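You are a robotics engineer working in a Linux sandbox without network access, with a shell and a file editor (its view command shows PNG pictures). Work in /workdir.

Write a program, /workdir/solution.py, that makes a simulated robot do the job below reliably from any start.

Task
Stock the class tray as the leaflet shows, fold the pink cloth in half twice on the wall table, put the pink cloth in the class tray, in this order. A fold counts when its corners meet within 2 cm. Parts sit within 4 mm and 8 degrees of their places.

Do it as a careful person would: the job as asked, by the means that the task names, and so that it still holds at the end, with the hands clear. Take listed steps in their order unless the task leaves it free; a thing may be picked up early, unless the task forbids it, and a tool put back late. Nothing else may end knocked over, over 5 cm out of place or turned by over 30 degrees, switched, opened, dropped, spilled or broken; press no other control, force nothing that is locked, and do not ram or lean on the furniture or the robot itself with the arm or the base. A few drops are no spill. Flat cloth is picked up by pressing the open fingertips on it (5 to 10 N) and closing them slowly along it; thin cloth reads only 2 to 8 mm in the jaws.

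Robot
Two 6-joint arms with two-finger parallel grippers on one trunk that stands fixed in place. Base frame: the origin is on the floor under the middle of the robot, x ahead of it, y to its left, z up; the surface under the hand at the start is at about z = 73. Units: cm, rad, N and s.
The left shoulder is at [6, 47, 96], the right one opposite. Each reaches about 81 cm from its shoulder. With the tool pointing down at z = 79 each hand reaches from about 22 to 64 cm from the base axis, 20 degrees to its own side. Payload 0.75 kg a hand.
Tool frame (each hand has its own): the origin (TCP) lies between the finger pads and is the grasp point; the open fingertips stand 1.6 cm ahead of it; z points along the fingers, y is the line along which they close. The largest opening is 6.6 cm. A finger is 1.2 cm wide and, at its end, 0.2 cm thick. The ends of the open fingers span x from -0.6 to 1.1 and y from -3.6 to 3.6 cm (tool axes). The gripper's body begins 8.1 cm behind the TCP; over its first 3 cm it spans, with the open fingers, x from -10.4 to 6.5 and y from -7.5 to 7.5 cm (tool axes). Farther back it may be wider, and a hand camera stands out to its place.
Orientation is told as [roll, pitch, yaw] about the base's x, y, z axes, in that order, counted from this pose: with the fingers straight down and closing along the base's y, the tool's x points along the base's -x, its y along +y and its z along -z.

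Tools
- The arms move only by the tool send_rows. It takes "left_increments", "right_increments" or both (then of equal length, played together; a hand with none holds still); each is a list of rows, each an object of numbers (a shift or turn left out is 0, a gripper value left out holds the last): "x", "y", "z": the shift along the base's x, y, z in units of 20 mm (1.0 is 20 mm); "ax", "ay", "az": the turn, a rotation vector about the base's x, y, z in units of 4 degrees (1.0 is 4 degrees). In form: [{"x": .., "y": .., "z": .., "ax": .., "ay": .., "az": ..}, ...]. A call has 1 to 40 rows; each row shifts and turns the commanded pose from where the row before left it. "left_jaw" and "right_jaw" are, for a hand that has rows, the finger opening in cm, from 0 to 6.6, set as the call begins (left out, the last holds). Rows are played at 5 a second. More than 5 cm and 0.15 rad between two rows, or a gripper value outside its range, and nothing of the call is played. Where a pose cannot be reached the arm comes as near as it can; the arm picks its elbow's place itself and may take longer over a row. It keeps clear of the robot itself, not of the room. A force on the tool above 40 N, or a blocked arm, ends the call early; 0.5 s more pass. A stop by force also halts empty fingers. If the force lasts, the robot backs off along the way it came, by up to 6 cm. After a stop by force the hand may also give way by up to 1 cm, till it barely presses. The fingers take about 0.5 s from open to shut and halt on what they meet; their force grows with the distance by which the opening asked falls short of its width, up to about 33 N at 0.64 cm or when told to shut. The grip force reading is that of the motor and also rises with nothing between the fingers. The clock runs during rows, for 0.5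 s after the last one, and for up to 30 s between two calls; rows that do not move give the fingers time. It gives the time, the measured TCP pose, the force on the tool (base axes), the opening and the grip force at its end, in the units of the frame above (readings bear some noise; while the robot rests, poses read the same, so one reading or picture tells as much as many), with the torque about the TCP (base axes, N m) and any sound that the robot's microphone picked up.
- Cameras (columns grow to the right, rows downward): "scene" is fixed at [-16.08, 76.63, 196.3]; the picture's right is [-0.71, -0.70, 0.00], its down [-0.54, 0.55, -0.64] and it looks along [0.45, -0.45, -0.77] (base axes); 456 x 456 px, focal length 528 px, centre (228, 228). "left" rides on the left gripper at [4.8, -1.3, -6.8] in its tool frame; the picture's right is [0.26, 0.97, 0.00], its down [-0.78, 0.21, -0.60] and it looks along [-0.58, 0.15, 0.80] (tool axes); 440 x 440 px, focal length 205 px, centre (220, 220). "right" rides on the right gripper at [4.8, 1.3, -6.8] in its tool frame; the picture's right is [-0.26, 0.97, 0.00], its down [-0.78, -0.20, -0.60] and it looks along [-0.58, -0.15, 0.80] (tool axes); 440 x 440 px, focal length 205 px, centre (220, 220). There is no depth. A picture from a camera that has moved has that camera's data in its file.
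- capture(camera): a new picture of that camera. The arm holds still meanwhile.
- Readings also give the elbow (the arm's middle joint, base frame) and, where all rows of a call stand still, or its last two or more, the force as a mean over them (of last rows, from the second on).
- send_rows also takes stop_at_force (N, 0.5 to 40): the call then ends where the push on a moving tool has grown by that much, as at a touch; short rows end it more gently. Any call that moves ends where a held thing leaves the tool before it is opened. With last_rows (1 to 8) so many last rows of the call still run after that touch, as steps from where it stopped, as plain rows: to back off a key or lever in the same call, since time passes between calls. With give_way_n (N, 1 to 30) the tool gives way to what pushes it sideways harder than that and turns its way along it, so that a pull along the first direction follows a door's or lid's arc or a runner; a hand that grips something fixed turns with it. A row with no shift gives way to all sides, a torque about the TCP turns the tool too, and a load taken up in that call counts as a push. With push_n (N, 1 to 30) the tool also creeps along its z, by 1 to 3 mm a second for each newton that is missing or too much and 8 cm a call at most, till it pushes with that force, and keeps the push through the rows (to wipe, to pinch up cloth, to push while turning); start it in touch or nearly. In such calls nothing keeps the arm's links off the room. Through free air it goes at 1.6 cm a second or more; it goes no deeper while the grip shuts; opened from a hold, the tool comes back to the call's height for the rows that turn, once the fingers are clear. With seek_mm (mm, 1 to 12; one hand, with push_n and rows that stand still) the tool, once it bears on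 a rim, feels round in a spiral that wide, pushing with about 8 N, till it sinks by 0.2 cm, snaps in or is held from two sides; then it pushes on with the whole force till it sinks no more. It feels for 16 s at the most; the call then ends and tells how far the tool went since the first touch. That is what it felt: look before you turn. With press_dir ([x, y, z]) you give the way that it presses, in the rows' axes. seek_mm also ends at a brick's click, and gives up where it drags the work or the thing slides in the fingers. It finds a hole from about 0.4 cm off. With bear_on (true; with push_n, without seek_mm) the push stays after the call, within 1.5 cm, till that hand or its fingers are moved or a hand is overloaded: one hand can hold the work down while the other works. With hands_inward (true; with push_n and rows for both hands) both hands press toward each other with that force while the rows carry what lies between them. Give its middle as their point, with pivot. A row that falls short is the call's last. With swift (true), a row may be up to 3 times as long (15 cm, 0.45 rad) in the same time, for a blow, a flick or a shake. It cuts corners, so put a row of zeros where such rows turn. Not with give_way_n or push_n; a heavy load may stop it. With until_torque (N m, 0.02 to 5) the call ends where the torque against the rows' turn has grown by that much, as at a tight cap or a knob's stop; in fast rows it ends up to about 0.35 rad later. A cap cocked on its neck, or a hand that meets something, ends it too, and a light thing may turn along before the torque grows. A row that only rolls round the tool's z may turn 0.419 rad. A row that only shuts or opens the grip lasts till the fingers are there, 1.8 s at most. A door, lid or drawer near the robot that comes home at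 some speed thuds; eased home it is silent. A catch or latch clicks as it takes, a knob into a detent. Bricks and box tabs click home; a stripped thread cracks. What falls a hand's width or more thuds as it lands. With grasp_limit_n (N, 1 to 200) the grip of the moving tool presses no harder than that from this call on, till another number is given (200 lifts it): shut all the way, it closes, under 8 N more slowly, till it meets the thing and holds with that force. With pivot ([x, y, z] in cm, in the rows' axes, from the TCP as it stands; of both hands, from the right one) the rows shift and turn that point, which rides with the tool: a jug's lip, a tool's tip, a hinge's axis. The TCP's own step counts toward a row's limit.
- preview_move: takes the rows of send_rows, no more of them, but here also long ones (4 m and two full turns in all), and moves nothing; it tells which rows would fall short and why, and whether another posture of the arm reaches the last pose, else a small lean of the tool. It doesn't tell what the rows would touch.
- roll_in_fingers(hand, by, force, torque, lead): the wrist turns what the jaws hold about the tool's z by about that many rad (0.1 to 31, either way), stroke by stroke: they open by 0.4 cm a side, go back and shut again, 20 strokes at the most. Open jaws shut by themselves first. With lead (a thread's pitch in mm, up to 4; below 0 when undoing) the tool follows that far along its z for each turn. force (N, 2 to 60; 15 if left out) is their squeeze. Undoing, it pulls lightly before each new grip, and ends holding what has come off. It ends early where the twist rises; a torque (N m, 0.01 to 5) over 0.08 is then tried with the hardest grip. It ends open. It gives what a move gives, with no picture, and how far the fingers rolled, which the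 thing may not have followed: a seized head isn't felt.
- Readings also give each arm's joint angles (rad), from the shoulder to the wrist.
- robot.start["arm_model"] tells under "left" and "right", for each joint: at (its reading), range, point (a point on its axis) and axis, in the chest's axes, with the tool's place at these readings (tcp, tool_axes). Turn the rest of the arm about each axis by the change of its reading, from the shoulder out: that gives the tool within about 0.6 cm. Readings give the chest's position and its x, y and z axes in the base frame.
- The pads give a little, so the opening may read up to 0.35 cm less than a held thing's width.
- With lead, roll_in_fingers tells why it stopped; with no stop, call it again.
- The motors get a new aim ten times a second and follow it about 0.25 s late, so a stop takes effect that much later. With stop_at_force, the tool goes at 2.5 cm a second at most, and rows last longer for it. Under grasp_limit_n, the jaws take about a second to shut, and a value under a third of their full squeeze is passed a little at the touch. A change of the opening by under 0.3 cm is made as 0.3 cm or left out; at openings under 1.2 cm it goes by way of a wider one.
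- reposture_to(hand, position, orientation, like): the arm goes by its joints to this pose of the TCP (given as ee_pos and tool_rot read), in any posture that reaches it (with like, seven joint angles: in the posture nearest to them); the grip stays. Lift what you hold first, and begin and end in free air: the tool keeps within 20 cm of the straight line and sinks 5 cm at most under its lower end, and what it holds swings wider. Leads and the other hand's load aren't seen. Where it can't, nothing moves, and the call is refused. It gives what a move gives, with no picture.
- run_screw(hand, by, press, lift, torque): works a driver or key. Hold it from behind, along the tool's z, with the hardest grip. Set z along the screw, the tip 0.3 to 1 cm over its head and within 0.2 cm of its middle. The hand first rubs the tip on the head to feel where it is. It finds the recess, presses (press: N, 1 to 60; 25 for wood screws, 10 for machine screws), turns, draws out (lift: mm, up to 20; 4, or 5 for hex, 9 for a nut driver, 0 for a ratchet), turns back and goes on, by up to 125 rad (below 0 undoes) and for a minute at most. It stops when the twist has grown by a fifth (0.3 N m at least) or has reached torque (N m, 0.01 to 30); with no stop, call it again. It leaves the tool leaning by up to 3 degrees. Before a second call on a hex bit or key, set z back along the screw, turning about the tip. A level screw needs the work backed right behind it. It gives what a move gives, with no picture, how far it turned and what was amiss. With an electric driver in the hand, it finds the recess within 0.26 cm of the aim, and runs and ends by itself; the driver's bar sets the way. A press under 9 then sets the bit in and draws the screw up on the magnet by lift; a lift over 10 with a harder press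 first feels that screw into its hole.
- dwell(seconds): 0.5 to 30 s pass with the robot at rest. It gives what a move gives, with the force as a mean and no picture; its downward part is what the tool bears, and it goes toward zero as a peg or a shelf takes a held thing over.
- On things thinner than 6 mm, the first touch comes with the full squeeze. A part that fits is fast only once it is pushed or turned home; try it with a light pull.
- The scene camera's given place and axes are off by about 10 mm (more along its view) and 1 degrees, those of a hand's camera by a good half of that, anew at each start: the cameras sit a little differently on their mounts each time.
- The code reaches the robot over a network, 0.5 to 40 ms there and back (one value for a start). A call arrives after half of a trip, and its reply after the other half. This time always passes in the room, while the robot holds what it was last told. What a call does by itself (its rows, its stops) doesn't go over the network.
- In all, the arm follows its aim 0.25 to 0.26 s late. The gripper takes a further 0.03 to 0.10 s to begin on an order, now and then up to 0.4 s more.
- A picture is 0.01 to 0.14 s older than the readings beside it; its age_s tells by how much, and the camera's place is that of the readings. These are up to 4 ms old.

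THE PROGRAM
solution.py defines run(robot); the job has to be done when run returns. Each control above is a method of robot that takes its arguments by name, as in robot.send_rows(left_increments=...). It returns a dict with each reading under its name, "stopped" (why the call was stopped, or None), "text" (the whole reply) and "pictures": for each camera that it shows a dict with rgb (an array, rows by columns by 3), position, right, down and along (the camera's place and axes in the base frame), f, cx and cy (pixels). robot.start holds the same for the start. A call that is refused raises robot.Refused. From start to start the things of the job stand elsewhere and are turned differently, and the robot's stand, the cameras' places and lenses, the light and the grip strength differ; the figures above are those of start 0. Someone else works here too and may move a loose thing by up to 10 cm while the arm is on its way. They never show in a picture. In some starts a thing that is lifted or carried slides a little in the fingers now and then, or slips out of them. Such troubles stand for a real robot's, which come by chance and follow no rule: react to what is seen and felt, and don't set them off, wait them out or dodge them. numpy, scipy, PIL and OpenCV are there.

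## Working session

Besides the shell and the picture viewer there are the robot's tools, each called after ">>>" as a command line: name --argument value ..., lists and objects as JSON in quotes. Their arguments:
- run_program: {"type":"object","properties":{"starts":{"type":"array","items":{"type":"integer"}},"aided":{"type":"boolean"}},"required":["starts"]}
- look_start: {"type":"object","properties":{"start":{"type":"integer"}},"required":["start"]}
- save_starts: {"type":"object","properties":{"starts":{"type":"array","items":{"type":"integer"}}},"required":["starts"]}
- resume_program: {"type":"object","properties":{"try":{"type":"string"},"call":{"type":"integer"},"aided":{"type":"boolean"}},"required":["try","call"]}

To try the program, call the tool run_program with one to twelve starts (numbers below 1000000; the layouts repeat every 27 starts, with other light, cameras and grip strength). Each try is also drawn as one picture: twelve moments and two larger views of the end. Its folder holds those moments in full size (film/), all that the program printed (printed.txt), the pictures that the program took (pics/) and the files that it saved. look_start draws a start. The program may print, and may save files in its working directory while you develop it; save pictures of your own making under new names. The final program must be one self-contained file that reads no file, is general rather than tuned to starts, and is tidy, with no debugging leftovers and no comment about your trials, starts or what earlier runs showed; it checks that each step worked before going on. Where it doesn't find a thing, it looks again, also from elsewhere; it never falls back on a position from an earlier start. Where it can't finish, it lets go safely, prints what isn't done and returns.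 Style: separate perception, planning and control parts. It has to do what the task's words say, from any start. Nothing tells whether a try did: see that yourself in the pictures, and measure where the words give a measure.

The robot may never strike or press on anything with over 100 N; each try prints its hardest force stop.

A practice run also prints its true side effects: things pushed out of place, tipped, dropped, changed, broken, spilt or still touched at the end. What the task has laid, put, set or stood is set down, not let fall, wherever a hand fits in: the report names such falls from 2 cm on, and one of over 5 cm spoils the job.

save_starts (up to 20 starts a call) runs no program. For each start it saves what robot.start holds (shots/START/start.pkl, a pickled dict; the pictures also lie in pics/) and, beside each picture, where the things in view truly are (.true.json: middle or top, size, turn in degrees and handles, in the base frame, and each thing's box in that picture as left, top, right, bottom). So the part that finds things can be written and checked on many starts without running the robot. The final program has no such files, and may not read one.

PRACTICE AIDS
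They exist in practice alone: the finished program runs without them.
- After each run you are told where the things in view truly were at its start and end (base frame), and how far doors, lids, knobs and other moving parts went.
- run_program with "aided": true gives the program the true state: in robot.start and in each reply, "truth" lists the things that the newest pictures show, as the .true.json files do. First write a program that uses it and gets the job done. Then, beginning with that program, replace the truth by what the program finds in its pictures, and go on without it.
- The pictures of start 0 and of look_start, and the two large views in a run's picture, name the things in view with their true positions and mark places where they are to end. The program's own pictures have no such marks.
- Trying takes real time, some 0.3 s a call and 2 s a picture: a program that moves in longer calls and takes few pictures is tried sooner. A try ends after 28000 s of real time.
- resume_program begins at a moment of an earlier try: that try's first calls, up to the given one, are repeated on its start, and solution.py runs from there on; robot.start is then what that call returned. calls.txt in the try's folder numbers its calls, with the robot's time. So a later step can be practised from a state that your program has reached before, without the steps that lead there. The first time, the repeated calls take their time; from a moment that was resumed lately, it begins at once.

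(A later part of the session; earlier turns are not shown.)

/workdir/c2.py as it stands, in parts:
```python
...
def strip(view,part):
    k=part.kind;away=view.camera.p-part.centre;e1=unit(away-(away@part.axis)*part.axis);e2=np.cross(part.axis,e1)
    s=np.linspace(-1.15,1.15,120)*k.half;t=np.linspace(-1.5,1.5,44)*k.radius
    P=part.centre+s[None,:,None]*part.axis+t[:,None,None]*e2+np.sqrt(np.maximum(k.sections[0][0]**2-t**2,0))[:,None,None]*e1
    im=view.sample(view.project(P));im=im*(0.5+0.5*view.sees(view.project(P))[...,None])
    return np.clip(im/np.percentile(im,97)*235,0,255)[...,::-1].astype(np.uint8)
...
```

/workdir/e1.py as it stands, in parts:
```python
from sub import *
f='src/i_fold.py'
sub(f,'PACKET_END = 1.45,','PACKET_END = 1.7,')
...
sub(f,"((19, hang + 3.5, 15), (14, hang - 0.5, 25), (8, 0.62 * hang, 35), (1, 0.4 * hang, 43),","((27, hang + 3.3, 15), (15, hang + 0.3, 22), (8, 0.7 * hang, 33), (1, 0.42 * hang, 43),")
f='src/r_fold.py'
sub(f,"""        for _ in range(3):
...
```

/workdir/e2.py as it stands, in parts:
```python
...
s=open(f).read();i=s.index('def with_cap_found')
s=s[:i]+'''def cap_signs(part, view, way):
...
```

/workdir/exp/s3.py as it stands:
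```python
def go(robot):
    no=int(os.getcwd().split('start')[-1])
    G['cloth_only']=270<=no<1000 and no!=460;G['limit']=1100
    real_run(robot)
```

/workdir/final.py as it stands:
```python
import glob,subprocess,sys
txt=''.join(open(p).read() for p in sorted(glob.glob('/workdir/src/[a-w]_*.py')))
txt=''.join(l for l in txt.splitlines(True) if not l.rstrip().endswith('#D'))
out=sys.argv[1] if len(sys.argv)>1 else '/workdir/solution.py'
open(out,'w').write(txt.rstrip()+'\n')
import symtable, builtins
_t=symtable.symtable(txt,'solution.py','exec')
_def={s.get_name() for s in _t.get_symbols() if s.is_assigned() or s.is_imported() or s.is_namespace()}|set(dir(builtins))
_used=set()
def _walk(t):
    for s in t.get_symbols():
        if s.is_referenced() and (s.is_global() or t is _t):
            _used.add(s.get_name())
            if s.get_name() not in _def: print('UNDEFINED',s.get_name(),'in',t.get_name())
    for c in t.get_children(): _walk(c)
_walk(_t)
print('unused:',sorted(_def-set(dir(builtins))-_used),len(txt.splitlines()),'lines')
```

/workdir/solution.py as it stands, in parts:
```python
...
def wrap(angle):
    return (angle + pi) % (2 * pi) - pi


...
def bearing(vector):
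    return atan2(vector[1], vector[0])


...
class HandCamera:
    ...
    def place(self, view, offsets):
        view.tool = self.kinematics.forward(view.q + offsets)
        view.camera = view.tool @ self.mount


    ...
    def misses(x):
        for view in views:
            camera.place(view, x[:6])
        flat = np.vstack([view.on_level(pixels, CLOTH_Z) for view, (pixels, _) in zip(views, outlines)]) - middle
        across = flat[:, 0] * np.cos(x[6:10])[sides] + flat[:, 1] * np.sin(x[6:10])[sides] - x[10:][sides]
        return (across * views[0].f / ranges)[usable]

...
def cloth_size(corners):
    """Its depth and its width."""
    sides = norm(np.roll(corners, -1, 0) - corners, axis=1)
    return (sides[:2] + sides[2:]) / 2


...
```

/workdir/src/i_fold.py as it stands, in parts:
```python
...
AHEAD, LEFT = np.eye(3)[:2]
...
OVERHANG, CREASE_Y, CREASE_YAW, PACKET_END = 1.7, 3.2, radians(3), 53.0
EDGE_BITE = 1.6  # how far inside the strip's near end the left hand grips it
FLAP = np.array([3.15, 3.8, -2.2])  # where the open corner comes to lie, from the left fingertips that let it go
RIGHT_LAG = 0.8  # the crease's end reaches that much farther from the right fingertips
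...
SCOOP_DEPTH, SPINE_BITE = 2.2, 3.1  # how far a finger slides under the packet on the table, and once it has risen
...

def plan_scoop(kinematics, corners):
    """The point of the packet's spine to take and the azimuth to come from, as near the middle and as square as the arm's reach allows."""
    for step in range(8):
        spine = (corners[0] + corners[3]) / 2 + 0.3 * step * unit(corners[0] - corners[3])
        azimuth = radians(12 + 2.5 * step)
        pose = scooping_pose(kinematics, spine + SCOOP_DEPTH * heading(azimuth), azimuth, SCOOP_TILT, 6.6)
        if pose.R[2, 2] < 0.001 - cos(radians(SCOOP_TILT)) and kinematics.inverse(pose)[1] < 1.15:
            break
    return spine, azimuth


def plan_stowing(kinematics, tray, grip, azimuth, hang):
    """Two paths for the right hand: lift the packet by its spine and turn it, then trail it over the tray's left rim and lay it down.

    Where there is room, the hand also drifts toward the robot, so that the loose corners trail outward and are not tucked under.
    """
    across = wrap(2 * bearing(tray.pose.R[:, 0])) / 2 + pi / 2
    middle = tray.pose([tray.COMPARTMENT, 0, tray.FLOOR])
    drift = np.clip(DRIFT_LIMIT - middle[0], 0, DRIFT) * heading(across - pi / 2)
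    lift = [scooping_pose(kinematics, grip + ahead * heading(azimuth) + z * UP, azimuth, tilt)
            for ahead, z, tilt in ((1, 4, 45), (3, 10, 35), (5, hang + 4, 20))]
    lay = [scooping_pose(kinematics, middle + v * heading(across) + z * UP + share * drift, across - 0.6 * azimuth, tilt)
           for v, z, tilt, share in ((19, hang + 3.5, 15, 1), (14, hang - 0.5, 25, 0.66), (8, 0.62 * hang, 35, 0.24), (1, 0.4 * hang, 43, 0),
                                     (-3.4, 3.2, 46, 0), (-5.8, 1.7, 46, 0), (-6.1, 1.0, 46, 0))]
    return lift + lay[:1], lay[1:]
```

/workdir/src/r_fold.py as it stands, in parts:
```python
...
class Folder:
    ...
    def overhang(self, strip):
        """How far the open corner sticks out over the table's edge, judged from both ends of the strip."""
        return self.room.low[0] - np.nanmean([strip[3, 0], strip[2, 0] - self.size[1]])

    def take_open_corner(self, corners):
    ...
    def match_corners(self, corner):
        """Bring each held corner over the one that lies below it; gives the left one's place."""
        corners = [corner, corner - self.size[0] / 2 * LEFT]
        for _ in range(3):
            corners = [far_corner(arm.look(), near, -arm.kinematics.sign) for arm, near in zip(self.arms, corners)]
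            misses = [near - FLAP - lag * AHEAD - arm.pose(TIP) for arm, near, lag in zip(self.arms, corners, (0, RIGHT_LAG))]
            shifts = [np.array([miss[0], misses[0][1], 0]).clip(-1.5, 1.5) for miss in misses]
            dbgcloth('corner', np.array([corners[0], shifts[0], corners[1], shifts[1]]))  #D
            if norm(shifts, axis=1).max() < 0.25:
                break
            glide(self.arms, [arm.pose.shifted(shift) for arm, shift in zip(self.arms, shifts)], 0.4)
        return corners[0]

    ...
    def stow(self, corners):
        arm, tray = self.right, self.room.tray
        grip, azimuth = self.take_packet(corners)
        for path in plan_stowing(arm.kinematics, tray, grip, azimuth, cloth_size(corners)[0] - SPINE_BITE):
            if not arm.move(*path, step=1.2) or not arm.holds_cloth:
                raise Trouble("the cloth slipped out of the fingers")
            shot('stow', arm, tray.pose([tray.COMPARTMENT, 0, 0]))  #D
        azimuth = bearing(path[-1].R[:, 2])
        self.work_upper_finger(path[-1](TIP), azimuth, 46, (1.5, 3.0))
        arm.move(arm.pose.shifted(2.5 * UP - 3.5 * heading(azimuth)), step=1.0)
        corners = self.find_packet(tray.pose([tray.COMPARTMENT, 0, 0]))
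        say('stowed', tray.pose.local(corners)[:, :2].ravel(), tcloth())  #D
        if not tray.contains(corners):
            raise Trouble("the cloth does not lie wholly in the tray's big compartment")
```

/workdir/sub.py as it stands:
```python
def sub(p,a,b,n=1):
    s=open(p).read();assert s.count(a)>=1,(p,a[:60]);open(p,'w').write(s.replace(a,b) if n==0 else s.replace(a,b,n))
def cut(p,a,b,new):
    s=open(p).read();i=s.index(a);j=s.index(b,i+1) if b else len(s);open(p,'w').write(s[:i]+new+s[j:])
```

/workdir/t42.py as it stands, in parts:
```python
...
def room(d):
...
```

```bash
cd /workdir && cp -r src src_bak_104 && cat > e5.py <<'EOF'
from sub import sub
f='src/i_fold.py'
sub(f,"FLAP = np.array([3.15,","FLAP = np.array([3.0,")
sub(f,'''def plan_scoop(kinematics, corners):''','''def facing(corners):
    """The azimuth that is square to the packet's spine."""
    return bearing(corners[3] - corners[0]) - pi / 2


def plan_scoop(kinematics, corners):''')
sub(f,"azimuth = radians(12 + 2.5 * step)","azimuth = min(max(facing(corners), 0) + radians(12 + 2.5 * step), radians(40))")
sub(f,"def plan_stowing(kinematics, tray, grip, azimuth, hang):","def plan_stowing(kinematics, tray, corners, grip, azimuth):")
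sub(f,'''    across = wrap(2 * bearing''','''    hang, slant = cloth_size(corners)[0] - SPINE_BITE, azimuth - facing(corners)
    across = wrap(2 * bearing''')
sub(f,"across - 0.6 * azimuth, tilt)","across - 0.6 * slant, tilt)")
f='src/r_fold.py'
sub(f,"plan_stowing(arm.kinematics, tray, grip, azimuth, cloth_size(corners)[0] - SPINE_BITE)","plan_stowing(arm.kinematics, tray, corners, grip, azimuth)")
sub(f,'''        return self.room.low[0] - np.nanmean([strip[3, 0], strip[2, 0] - self.size[1]])
''','''        by_ends = self.room.low[0] - np.array([strip[3, 0], strip[2, 0] - self.size[1]])
        one_is_hidden = np.ptp(by_ends) > 3.0
        return by_ends[np.argmin(abs(by_ends - OVERHANG))] if one_is_hidden else np.nanmean(by_ends)
''')
sub(f,'''        """Bring each held corner over the one that lies below it; gives the left one's place."""
        corners = [corner, corner - self.size[0] / 2 * LEFT]
''','''        """Bring each held corner over the one that lies below it, unless that one is dragged along; gives the left one's place."""
        corners, before = [corner, corner - self.size[0] / 2 * LEFT], np.inf
''')
sub(f,'''            if norm(shifts, axis=1).max() < 0.25:
                break
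''','''            left_over = norm(np.array(misses)[:, 0]) + abs(misses[0][1])
            if norm(shifts, axis=1).max() < 0.25 or left_over > 0.8 * before:
                break
            before = left_over
''')
EOF
python e5.py && python build.py exp/dbg.py exp/s3.py && python final.py && python -m pyflakes solution.py; grep -n "#D\|say(\|G\[" solution.py | head; wc solution.py; cat src/p_job.py src/q_stock.py
```

```text
unused: ['run'] 2537 lines
  2537  14980 124038 solution.py
# ======================================================================================
# The job: getting to know the room
# ======================================================================================

# Looks for the left hand: x, y, z, then turn from the radial direction, lean and roll in degrees.
CLOTH_LOOKS = [(32, 14, 100, 0, 0, 20), (36, 4, 102, 0, 10, 55), (42, -2, 100, 0, 25, 20), (45, 0, 96, 35, 25, -35),
               (40, 8, 90, -30, 10, 70), (38, 12, 90, 0, -10, -20), (28, 20, 88, 0, 25, 0)]
PART_LOOKS = [(35, 30, 95, 15, -15, 0), (35, 48, 95, -17, -15, 0), (44, 54, 94, -25, -20, 0), (44, 39, 94, -3, -20, 0),
              (44, 24, 94, 16, -20, 0), (54, 24, 94, 10, -5, 0), (54, 39, 94, -5, -5, 0), (54, 54, 94, -23, -5, 0),
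              (60, 50, 92, -18, 10, 0), (60, 34, 92, -2, 10, 0)]
TRAY_LOOKS = [(36, 32, 100, 0, 0, 15), (48, 32, 98, 0, -10, 25)]
LOOK_CHANGES = [(0, 0, 0, 0, 0, 0), (-2, 4, 3, 0, -5, -20), (-1, -2, 2, 0, 5, 20)]
PARKING = (36, 42, 98, 0, 0, 0)


def look_pose(arm, x, y, z, turn, lean, roll):
    """A pose given for the left hand; the right one takes its mirror image."""
    side = -arm.kinematics.sign
    place = np.array([x, side * y, z])
    azimuth = bearing(place - arm.kinematics.shoulder) + side * radians(turn)
    return Pose(place, tool_axes(azimuth, radians(lean), side * radians(roll)))


class Station:
    """The two arms and what they know of the room."""

    def __init__(self, robot):
        self.robot = robot
        self.left, self.right = self.arms = Arm(robot, "left"), Arm(robot, "right")
        self.left.other, self.right.other = self.right, self.left
        self.room = None

    def travel(self, arm, goal, load=None, jaw=None):
        """Go through free air to above the goal, once the other hand is out of the way."""
        other = arm.other
        if norm(other.pose.p - goal.p) < 33 and other.pose.p[1] * other.kinematics.sign > -25:
            self.park(other)
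        self.go(arm, goal, load, jaw)

    def go(self, arm, goal, load=None, jaw=None):
        if jaw is not None and raised(arm.pose).p[2] > arm.pose.p[2] + 0.5:
            arm.move(raised(arm.pose))
        if arm.q[WRIST] < 0.08:
            self.unfold_wrist(arm)
        route = plan_route(arm.kinematics, self.room, arm.pose, goal, load) if self.room else [goal]
        if not arm.move(*route, step=3.5 if load else 4.5, jaw=jaw):
            raise Trouble(f"the {arm.side} hand was stopped on its way")
        if norm(arm.pose.p - route[-1].p) > 2.0:
            say('  SHORT', arm.side, arm.pose.p - route[-1].p, arm.q)  #D
            arm.move(route[-1])
        arm.renew_aim()

    @staticmethod
    def unfold_wrist(arm):
        """Bend the wrist back to its usual side, high above the table."""
        q = arm.kinematics.inverse(arm.pose.shifted(8 * UP))
        arm.move(arm.pose.shifted(8 * UP))
        say('  UNFOLD', arm.side, arm.q)  #D
        arm.jump(arm.kinematics.forward(np.r_[q[:3], 0.0, 0.6, 0.0]))

    def park(self, arm):
        self.travel(arm, look_pose(arm, *PARKING))

    def release(self, arm, opening):
        arm.jaws(opening, 3)
        arm.load = None
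        arm.move(raised(arm.pose), step=2.0)

    def let_go(self):
        """Empty both hands and lift them clear; what is still held is first lowered onto what is below it."""
        for arm in self.arms if self.room else ():
            if arm.load and arm.width > 1.0:
                drop = distances(self.room.floors(), arm.load.moved(arm.pose).hull()).min() - 0.3
                arm.move(arm.pose.shifted(-max(drop, 0) * UP), step=1.0, stop_at_force=20)
            elif arm.holds_cloth:
                drop = arm.pose(hand_points(0.0))[:, 2].min() - TABLE_Z - 3.0
                arm.move(arm.pose.shifted(-max(drop, 0) * UP), step=1.5, stop_at_force=20)
            if arm.width < 6.0 or raised(arm.pose).p[2] > arm.pose.p[2] + 0.5:
                self.release(arm, min(arm.width + 2.0, 6.6))

    def looks(self, arm, places, load=None):
        views = []
        for place in places:
            self.travel(arm, look_pose(arm, *place), load, None if load else 6.6)
            view = arm.look()
            views.append(view.without([load.moved(view.tool)]) if load else view)
        return views

    def calibrate(self):
        """Find the hand cameras' mounts and the arms' joint offsets from the sight of the open cloth; gives both hands' views."""
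        shots, trouble = {arm: [] for arm in self.arms}, None
        for change in LOOK_CHANGES:
            for arm in self.arms:
                for place in CLOTH_LOOKS:
                    self.travel(arm, look_pose(arm, *np.add(place, change)), jaw=6.6)
                    shots[arm].append((arm.picture(), arm.read, arm.q))
                self.park(arm)
            try:
                offsets, views = find_all_offsets([arm.camera for arm in self.arms], shots.values(), [arm.width for arm in self.arms])
            except Trouble as cause:
                trouble = cause
                continue
            self.left.offsets, self.right.offsets = offsets
            return views
        raise trouble

    def get_to_know_room(self):
        for arm in self.arms:
            arm.jump(look_pose(arm, *PARKING))
        left_views, right_views = self.calibrate()
        cloth_views, part_views = left_views + right_views, self.looks(self.left, PART_LOOKS) + left_views
        low, high = find_table(part_views + right_views, find_cloth(cloth_views))
        self.room = Room(low, high, find_board(part_views, low, high), find_leaflet(cloth_views + part_views[:7], low, high))
        self.look_for_tray()
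        self.note_cloth(cloth_views)
        self.search(leaflet_parts(), part_views, low + [0, 55, 0], high)

    def note_cloth(self, views):
        """Note where the open cloth lies; false if its four edges are not seen."""
        corners = find_cloth(views)
        say('  cloth', corners[:, :2].ravel(), tcloth())  #D
        if np.isnan(corners).any():
            return False
        self.room.cloth, self.room.spots = corners, flat_spots(views, corners)
        return True

    def look_for_cloth(self):
        views = []
        for places in (CLOTH_LOOKS[:2], CLOTH_LOOKS[2:5]):
            for arm in self.arms[::-1]:
                views += self.looks(arm, places)
            if self.note_cloth(views):
                return
        raise Trouble("the cloth is not lying open on the table")

    def search(self, parts, views, low, high):
        low, high = np.maximum(low, self.room.low) - 1, np.minimum(high, self.room.high) + 1
        floors = (TABLE_Z, TABLE_Z + BOARD_TOP)
        maps = {kind: likely_places(views, kind, low, high, floors) for kind in {part.kind for part in parts}}
        for part in parts:
            found = find_part(part, maps[part.kind], views, self.room.cloth)
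            if found:
                self.room.parts[part.colour] = found

    def look_for(self, part, near):
        """Search round the place where a part was last, then all over the table."""
        room = self.room
        points = [room.low + [x, y, 0] for y in (85, 60, 40, 15) for x in (12, 34)]
        if near is not None:
            points = [near] + sorted(points, key=lambda point: norm(point - near))
        for point in points:
            arm, views = min(self.arms, key=lambda arm: norm(arm.kinematics.shoulder - point)), []
            for pose in looks_round(arm.kinematics, room, point):
                self.travel(arm, pose, jaw=6.6)
                views.append(arm.look())
                dbg(arm, 'search', None)  #D
            if views:
                self.search([part], views, point - 17, point + 17)
            say('  searched', part, point, room.parts.get(part.colour) and room.parts[part.colour].centre)  #D
            if part.colour in room.parts:
                return
        raise Trouble(f"the {part} is nowhere to be seen")

    def look_for_tray(self, load=None):
        views = self.looks(self.right, TRAY_LOOKS, load)
        tray = find_tray(views, self.room.stocked, self.room.low, self.room.high)
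        if tray is None:
            raise Trouble("the tray is nowhere to be seen")
        self.room.tray = tray
# ======================================================================================
# The job: stocking the tray
# ======================================================================================

DIP_JOINTS = [WAIST, SHOULDER, WRIST]
SEARCH_PATTERN = [(0, 0), (0, 0), (-0.15, 0), (0.15, 0), (0, 0.15), (0, -0.15), (0, 0), (-0.25, 0), (0.25, 0)]


class Stocker:
    """Brings the parts to the tray; the left hand sets each down for the right one in the middle of the table."""

    def __init__(self, station):
        self.station, self.room = station, station.room
        self.left, self.right = station.arms
        self.last_seen = self.screen = None

    def stock(self, part):
        self.last_seen, troubles = None, []
        for _ in range(14):
            if part.colour not in self.room.parts:
                self.station.look_for(part, self.last_seen)
            try:
                if self.advance(self.room.parts[part.colour]):
                    return
            except Trouble as trouble:
                say('TROUBLE', G['r'].n, part, trouble)  #D
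                troubles.append(str(trouble))
                self.room.parts.pop(part.colour, None)
                self.station.let_go()
                if len(troubles) > 5:
                    break
        raise Trouble(troubles[-1] if troubles else f"the {part} could not be stood up")

    def advance(self, part):
        """Take the part one step nearer to its place; true once it sits there."""
        room, self.last_seen = self.room, part.centre
        if room.is_seated(part):
            room.stocked.append(room.parts.pop(part.colour))
            return True
        screen, self.screen = self.screen, None
        if screen and self.set_aside(screen):
            return False
        if part.upright and not part.upside_down:
            grasp = plan_closely(plan_carry, self.right.kinematics, room, part, [(0, room.seated(part))], release_heights(part))
            if grasp.pose:
                held = self.pick(self.right, part, grasp)
                return held is not None and self.insert(held)
        if not (self.shift(part, self.relay(part)) or self.clear_way_to(part)):
            raise Trouble(f"no hand can get at the {part}")
        return False

    def shift(self, part, goals):
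        """Go to bring a part to one of the goals; false if no hand can."""
        grasps = {arm: plan_closely(plan_carry, arm.kinematics, self.room, part, goals) for arm in self.station.arms}
        arm, grasp = min(grasps.items(), key=lambda choice: choice[1].cost)
        if grasp.pose and self.pick(arm, part, grasp):
            self.put_down(arm, goals)
        return grasp.pose is not None

    def set_aside(self, part):
        """Go to move a part to a free spot on the board; false if that can't be done."""
        return self.room.board is not None and self.shift(part, relay_goals(part, spare_spot(self.room, part)))

    def clear_way_to(self, part):
        """Set the nearest neighbour aside that a hand can get at."""
        gaps = {other: norm(other.centre - part.centre) for other in self.room.parts.values() if other is not part}
        return any(gaps[other] < 14 and self.set_aside(other) for other in sorted(gaps, key=gaps.get))

    def relay(self, part):
        """Spools catch in cloth, so they go beside it; tubes and pots go on it, where they cannot roll."""
        if part.kind is SPOOL:
            return relay_goals(part, bare_spot(self.room)[0])
        return relay_goals(part, relay_spot(self.room, [arm.kinematics.shoulder for arm in self.station.arms], part))

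    def sight(self, arm, part, radius):
        view = arm.look()
        seen = refit_part(part, view, radius)
        dbg(arm, 'sight', seen or part)  #D
        if seen is None:
            self.screen = self.room.in_front_of(part, view.camera.p)
            raise Trouble(f"the {part} is hidden" if self.screen else f"the {part} is not where it was")
        seen = with_cap_found(seen, [view])
        say('    cap', part.cap, seen.cap, 'flipped' * bool(seen.axis @ part.axis < 0))  #D
        return seen if seen.upright else self.room.settled(seen, view.camera.p)

    def changed(self, part, seen, shift):
        """Note a part anew if it is seen to be otherwise than the grasp was planned for."""
        if norm(seen.centre - part.centre) < shift and seen.axis @ part.axis > 0.95 and seen.upside_down == part.upside_down:
            return False
        self.room.parts[part.colour] = seen
        return True

    def pick(self, arm, part, grasp):
        """Take a part and lift it a little; gives it in the tool's frame, or None if the grasp needs new thought."""
        say('pick', arm.side, part, part.centre, part.axis, desc(grasp))  #D
        self.station.travel(arm, grasp.pose.shifted(-5 * grasp.pose.R[:, 2]), jaw=6.6)
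        seen = self.sight(arm, part, 3.0)
        if self.changed(part, seen, 1.2):
            return None
        pose = grasp.pose.shifted(seen.centre - part.centre)
        arm.move(raised(pose), pose.shifted(3.0 * UP), step=2.0, jaw=grasp.opening)
        seen = self.sight(arm, seen, 1.5)
        if self.changed(part, seen, 2.7):
            return None
        pose = grasp.pose.turned(np.cross(part.axis, seen.axis) * (not part.upright), part.centre).shifted(seen.centre - part.centre)
        arm.move(pose.shifted(0.15 * UP), step=1.2)
        for _ in range(2):
            if norm(arm.pose(PAD) - pose(PAD)) > 0.18:
                arm.nudge(PAD, pose(PAD))
        say('  at', arm.pose.p - pose.p)  #D
        arm.jaws(0.0, 6, grasp_limit_n=7)
        arm.jaws(0.0, grasp_limit_n=200)
        say('  width', arm.width, arm.reply[arm.side + '_gripper_force'], arm.pose.p - pose.p)  #D
        held = seen.moved(arm.pose.inverse())
        if not (self.holds(arm, part) and arm.move(arm.pose.shifted(2 * UP), step=1.0)):
            raise Trouble(f"the fingers did not get hold of the {part}")
        arm.load = replace(held, centre=held.centre * [1, 0, 1], axis=unit(held.axis * [1, 0, 1]))
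        del self.room.parts[part.colour]
        return arm.load

    @staticmethod
    def holds(arm, part):
        return abs(arm.width - 2 * part.kind.radius + 0.2) < 0.45

    def carry(self, arm, pose):
        try:
            self.station.travel(arm, pose, arm.load)
        finally:
            self.last_seen = arm.pose.p

    def feel(self, arm, screens=()):
        """Look at the held part, except where things may hide it; gives the view."""
        if not self.holds(arm, arm.load):
            raise Trouble(f"the {arm.load} slipped out of the fingers")
        view = arm.look()
        found = refit_held(arm.load, view.without(screens))
        dbg(arm, 'held', found.moved(view.tool), norm(found.centre - arm.load.centre), found.centre)  #D
        if found.fit > 0.35:
            arm.load = found
        return view

    def put_down(self, arm, goals):
        """Set the held part down without pressing on it."""
        for _ in range(3):
            release = plan_closely(plan_release, arm.kinematics, self.room, arm.load, goals)
            if release.pose is None:
                raise Trouble(f"the {arm.load} cannot be set down as it is held")
            goal = arm.load.moved(release.pose)
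            self.carry(arm, release.pose)
            arm.move(release.pose.shifted(2.5 * UP), step=2.0)
            self.feel(arm)
            pose = min(holding_poses(arm.load, goal, 5), key=lambda pose: pose.gap(release.pose)[1])
            if pose.gap(release.pose)[1] < 0.15:
                break
        arm.move(pose.shifted(0.9 * UP), step=1.0)
        middle = arm.load.centre
        for _ in range(3):
            above = (arm.pose(middle) - goal.centre)[2]
            if above > 0.35:
                arm.nudge(middle, arm.pose(middle) - (above - 0.2) * UP)
        say('  down', arm.pose.p - pose.p, arm.force)  #D
        self.room.parts[goal.colour] = replace(goal, centre=arm.pose(middle) - (arm.pose(middle) - goal.centre) * UP)
        self.station.release(arm, release.opening)

    def refit_tray(self, view, stock, reaches):
        """False if the tray is not where it was."""
        tray = fit_tray(self.room.tray, stock, view.without(self.room.parts.values()), reaches)
        if tray.fit > 0.4:
            self.room.tray = tray
        dbgtray(self.right, tray)  #D
        return tray.fit > 0.4

    def survey(self, reaches=(10, 6, 4, 3, 2, 2), screens=()):
        """Look at the part in the right hand and at the tray behind it."""
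        view = self.feel(self.right, screens)
        return self.refit_tray(view.without([self.right.load.moved(view.tool)]), self.room.stocked, reaches)

    def insert(self, part):
        """Bring the held part into its place; true if it is seen to sit there."""
        arm, room = self.right, self.room
        for aside in SEARCH_PATTERN:
            release = self.hover(part)
            if release.pose is None:
                break
            if self.line_up(aside) and self.dip():
                self.lower(part.place[2] + max((release.pose(arm.load.foot) - room.seated(part).foot)[2], 0.25))
                self.station.release(arm, release.opening)
                return self.check_seat(part)
        self.put_down(arm, self.relay(room.seated(part)))
        return False

    def foot_miss(self):
        """Where the held part's foot is, from the middle of its mouth, in the tray's axes."""
        return self.room.tray.pose.local(self.right.pose(self.right.load.foot)) - mouth_of(self.right.load)

    def lean(self):
        return norm(np.cross(self.right.pose.R @ self.right.load.axis, self.room.tray.pose.R[:, 2]))

    def hover(self, part):
        """Hold the part upright just above its mouth, in a way that will let the fingers go; gives that release."""
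        arm, room, height = self.right, self.room, 0.9
        for _ in range(8):
            release = plan_closely(plan_release, arm.kinematics, room, arm.load, [(0, room.seated(part))], release_heights(part), arm.pose)
            miss = self.foot_miss()
            say('  hover', part, miss, 'lean', degrees(self.lean()), desc(release))  #D
            if release.pose is None:
                break
            turn = arm.pose.gap(release.pose)[1]
            if norm(miss[:2]) < 0.8 and 0.4 < miss[2] < 1.6 and self.lean() < 0.045 and turn < 0.2:
                return release
            if miss[2] < 0.4 and norm(miss[:2]) < 3:
                arm.move(arm.pose.shifted((1.4 - miss[2]) * UP), step=1.0)
            if norm(miss[:2]) > 3 or turn > 0.3:
                self.carry(arm, release.pose)
                if not self.survey((20, 14, 10, 8, 6, 4, 3, 2, 2)):
                    self.station.look_for_tray(arm.load)
            else:
                pose = release.pose.shifted(room.tray.pose(mouth_of(part) + height * UP) - release.pose(arm.load.foot))
                arm.move(pose.shifted(0.8 * UP), pose, step=1.5)
                self.survey()
                height += np.clip(0.9 - self.foot_miss()[2], -0.3, 0.7)
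        return Move()

    def line_up(self, aside):
        """Shift the part until a turn of the shoulder alone would lead its foot into the mouth."""
        arm = self.right
        for _ in range(4):
            for attempt in range(4):
                if self.foot_miss()[2] < 0.15 or self.lean() > 0.075:
                    return False
                turns = arm.turns_to(arm.load.foot, self.room.tray.pose(mouth_of(arm.load) + [*aside, 0]), DIP_JOINTS)
                turns[SHOULDER] = 0.0
                off = norm(arm.kinematics.forward(arm.q + arm.offsets + turns)(arm.load.foot) - arm.pose(arm.load.foot))
                say('    off', off)  #D
                if off < (0.06 if attempt else 0.1):
                    break
                arm.turn(turns)
            if attempt == 0:
                break
            self.survey()
        return True

    def dip(self):
        """Lower the lined-up part; true if its foot is seen to have entered the mouth."""
        arm, part, tray = self.right, self.right.load, self.room.tray.pose
        slant = arm.turns_to(part.foot, tray(mouth_of(part) - 0.4 * UP), DIP_JOINTS) * np.eye(6)[SHOULDER]
        onward = arm.turns_to(part.foot, arm.pose(part.foot) - 0.55 * UP, DIP_JOINTS)
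        arm.turn(slant / 3, slant * 2 / 3, slant, slant, slant + onward, free=False)
        say('  dipped', self.foot_miss(), arm.force)  #D
        if self.foot_miss()[2] > 0.15 or -0.6 < self.foot_miss()[2] < -0.2:
            arm.turn(onward, 1.5 * onward, free=False)
        cup = replace(part, centre=tray(mouth_of(part) + (0.2 - part.kind.half) * UP), axis=tray.R[:, 2])
        self.survey(screens=[] if part.kind is SPOOL else [cup])
        miss = self.foot_miss()
        say('  PECK', part.kind.name, miss, 'IN' if miss[2] < -0.4 and norm(miss[:2]) < 0.55 else 'blocked', arm.force)  #D
        return miss[2] < -0.4 and norm(miss[:2]) < 0.55

    def lower(self, level):
        """Slide the part down its hole or peg until its foot is at this level of the tray."""
        arm, tray = self.right, self.room.tray.pose
        now = arm.load.moved(arm.pose)
        start = arm.pose.turned(np.cross(now.axis, tray.R[:, 2]), now.foot).shifted(tray(np.r_[now.place[:2], level]) - now.foot)
        for _ in range(6):
            height = tray.local(arm.pose(arm.load.foot))[2]
            if height < level + 0.25:
                return
            arm.move(start.shifted(max(height - 2.0 - level, 0) * tray.R[:, 2]), step=0.7)
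            say('  lower', tray.local(arm.pose(arm.load.foot)) - [*arm.load.place[:2], level], arm.force)  #D
            if tray.local(arm.pose(arm.load.foot))[2] > height - 0.1:
                return

    def check_seat(self, part):
        room, view = self.room, self.right.look()
        G['part'] = room.seated(part); G['t'] = None  #D
        self.refit_tray(view.without([room.seated(part)]), room.stocked, (12, 8, 6, 4, 3, 2, 2))
        seen = fit_part(room.seated(part), [view], [8, 8, 8, 40, 40, 40], (4, 3, 2, 2))
        dbg(self.right, 'seated', seen, room.tray.pose.local(seen.foot) - part.place, part_quality(seen, [view]));dbgtray(self.right, room.tray)  #D
        if part_quality(seen, [view]) < 0.15 or not room.is_seated(seen):
            raise Trouble(f"the {part} did not go home")
        room.stocked.append(part)
        return True
python3.13: No module named pyflakes
```

```bash
cd /workdir && python - <<'EOF'
from sub import sub
sub('src/r_fold.py',"left_over > 0.8 * before","left_over > 0.7 * before")
EOF
python build.py exp/dbg.py exp/s3.py && python final.py && cp solution.py final_105.py && python -c "
import solution as s, numpy as np
c=np.array([[40.44,1.34,73],[56.11,5.95,73],[51.78,19.44,73],[35.68,15.04,73]]);print(np.degrees(s.facing(c)))"; cat replay.py
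```

```text
unused: ['run'] 2537 lines
19.159540634460715
from lib import *
import json,glob,pickle,os
np.set_printoptions(precision=2,suppress=True,linewidth=200)
S0=pickle.load(open('shots/0/start.pkl','rb'))
def told(side):
    p=S0['pictures'][side];cam=Pose(p['position'],np.c_[p['right'],p['down'],p['along']])
    tool=Pose(S0[side+'_ee_pos'],Rotation.from_euler('xyz',S0[side+'_tool_rot']).as_matrix()@TOOL_DOWN)
    return tool.inverse()@cam
TOLD={s:told(s) for s in('left','right')}
def shot(f):
    side='left' if 'left' in f else 'right'
    p=json.load(open(f[:-4]+'.json'));p['rgb']=cv2.imread(f)[...,::-1].copy()
    cam=Pose(p['position'],np.c_[p['right'],p['down'],p['along']]);tool=cam@TOLD[side].inverse()
    return p,tool,Kinematics(side).inverse(tool)
def shots(d,side):
    return [shot(f) for f in sorted(glob.glob(f'{d}/pics/0*_{side}.png'))[1:18]]
def cloth_truth(d):
    for l in open(d+'/out.txt'):
        if l.startswith('  cloth ['):
            try: return np.array([[float(v) for v in p.split()[:3]] for p in l.split(']')[1].split('spread')[0].split('|')])[[1,2,3,0]]
            except Exception: return None
```

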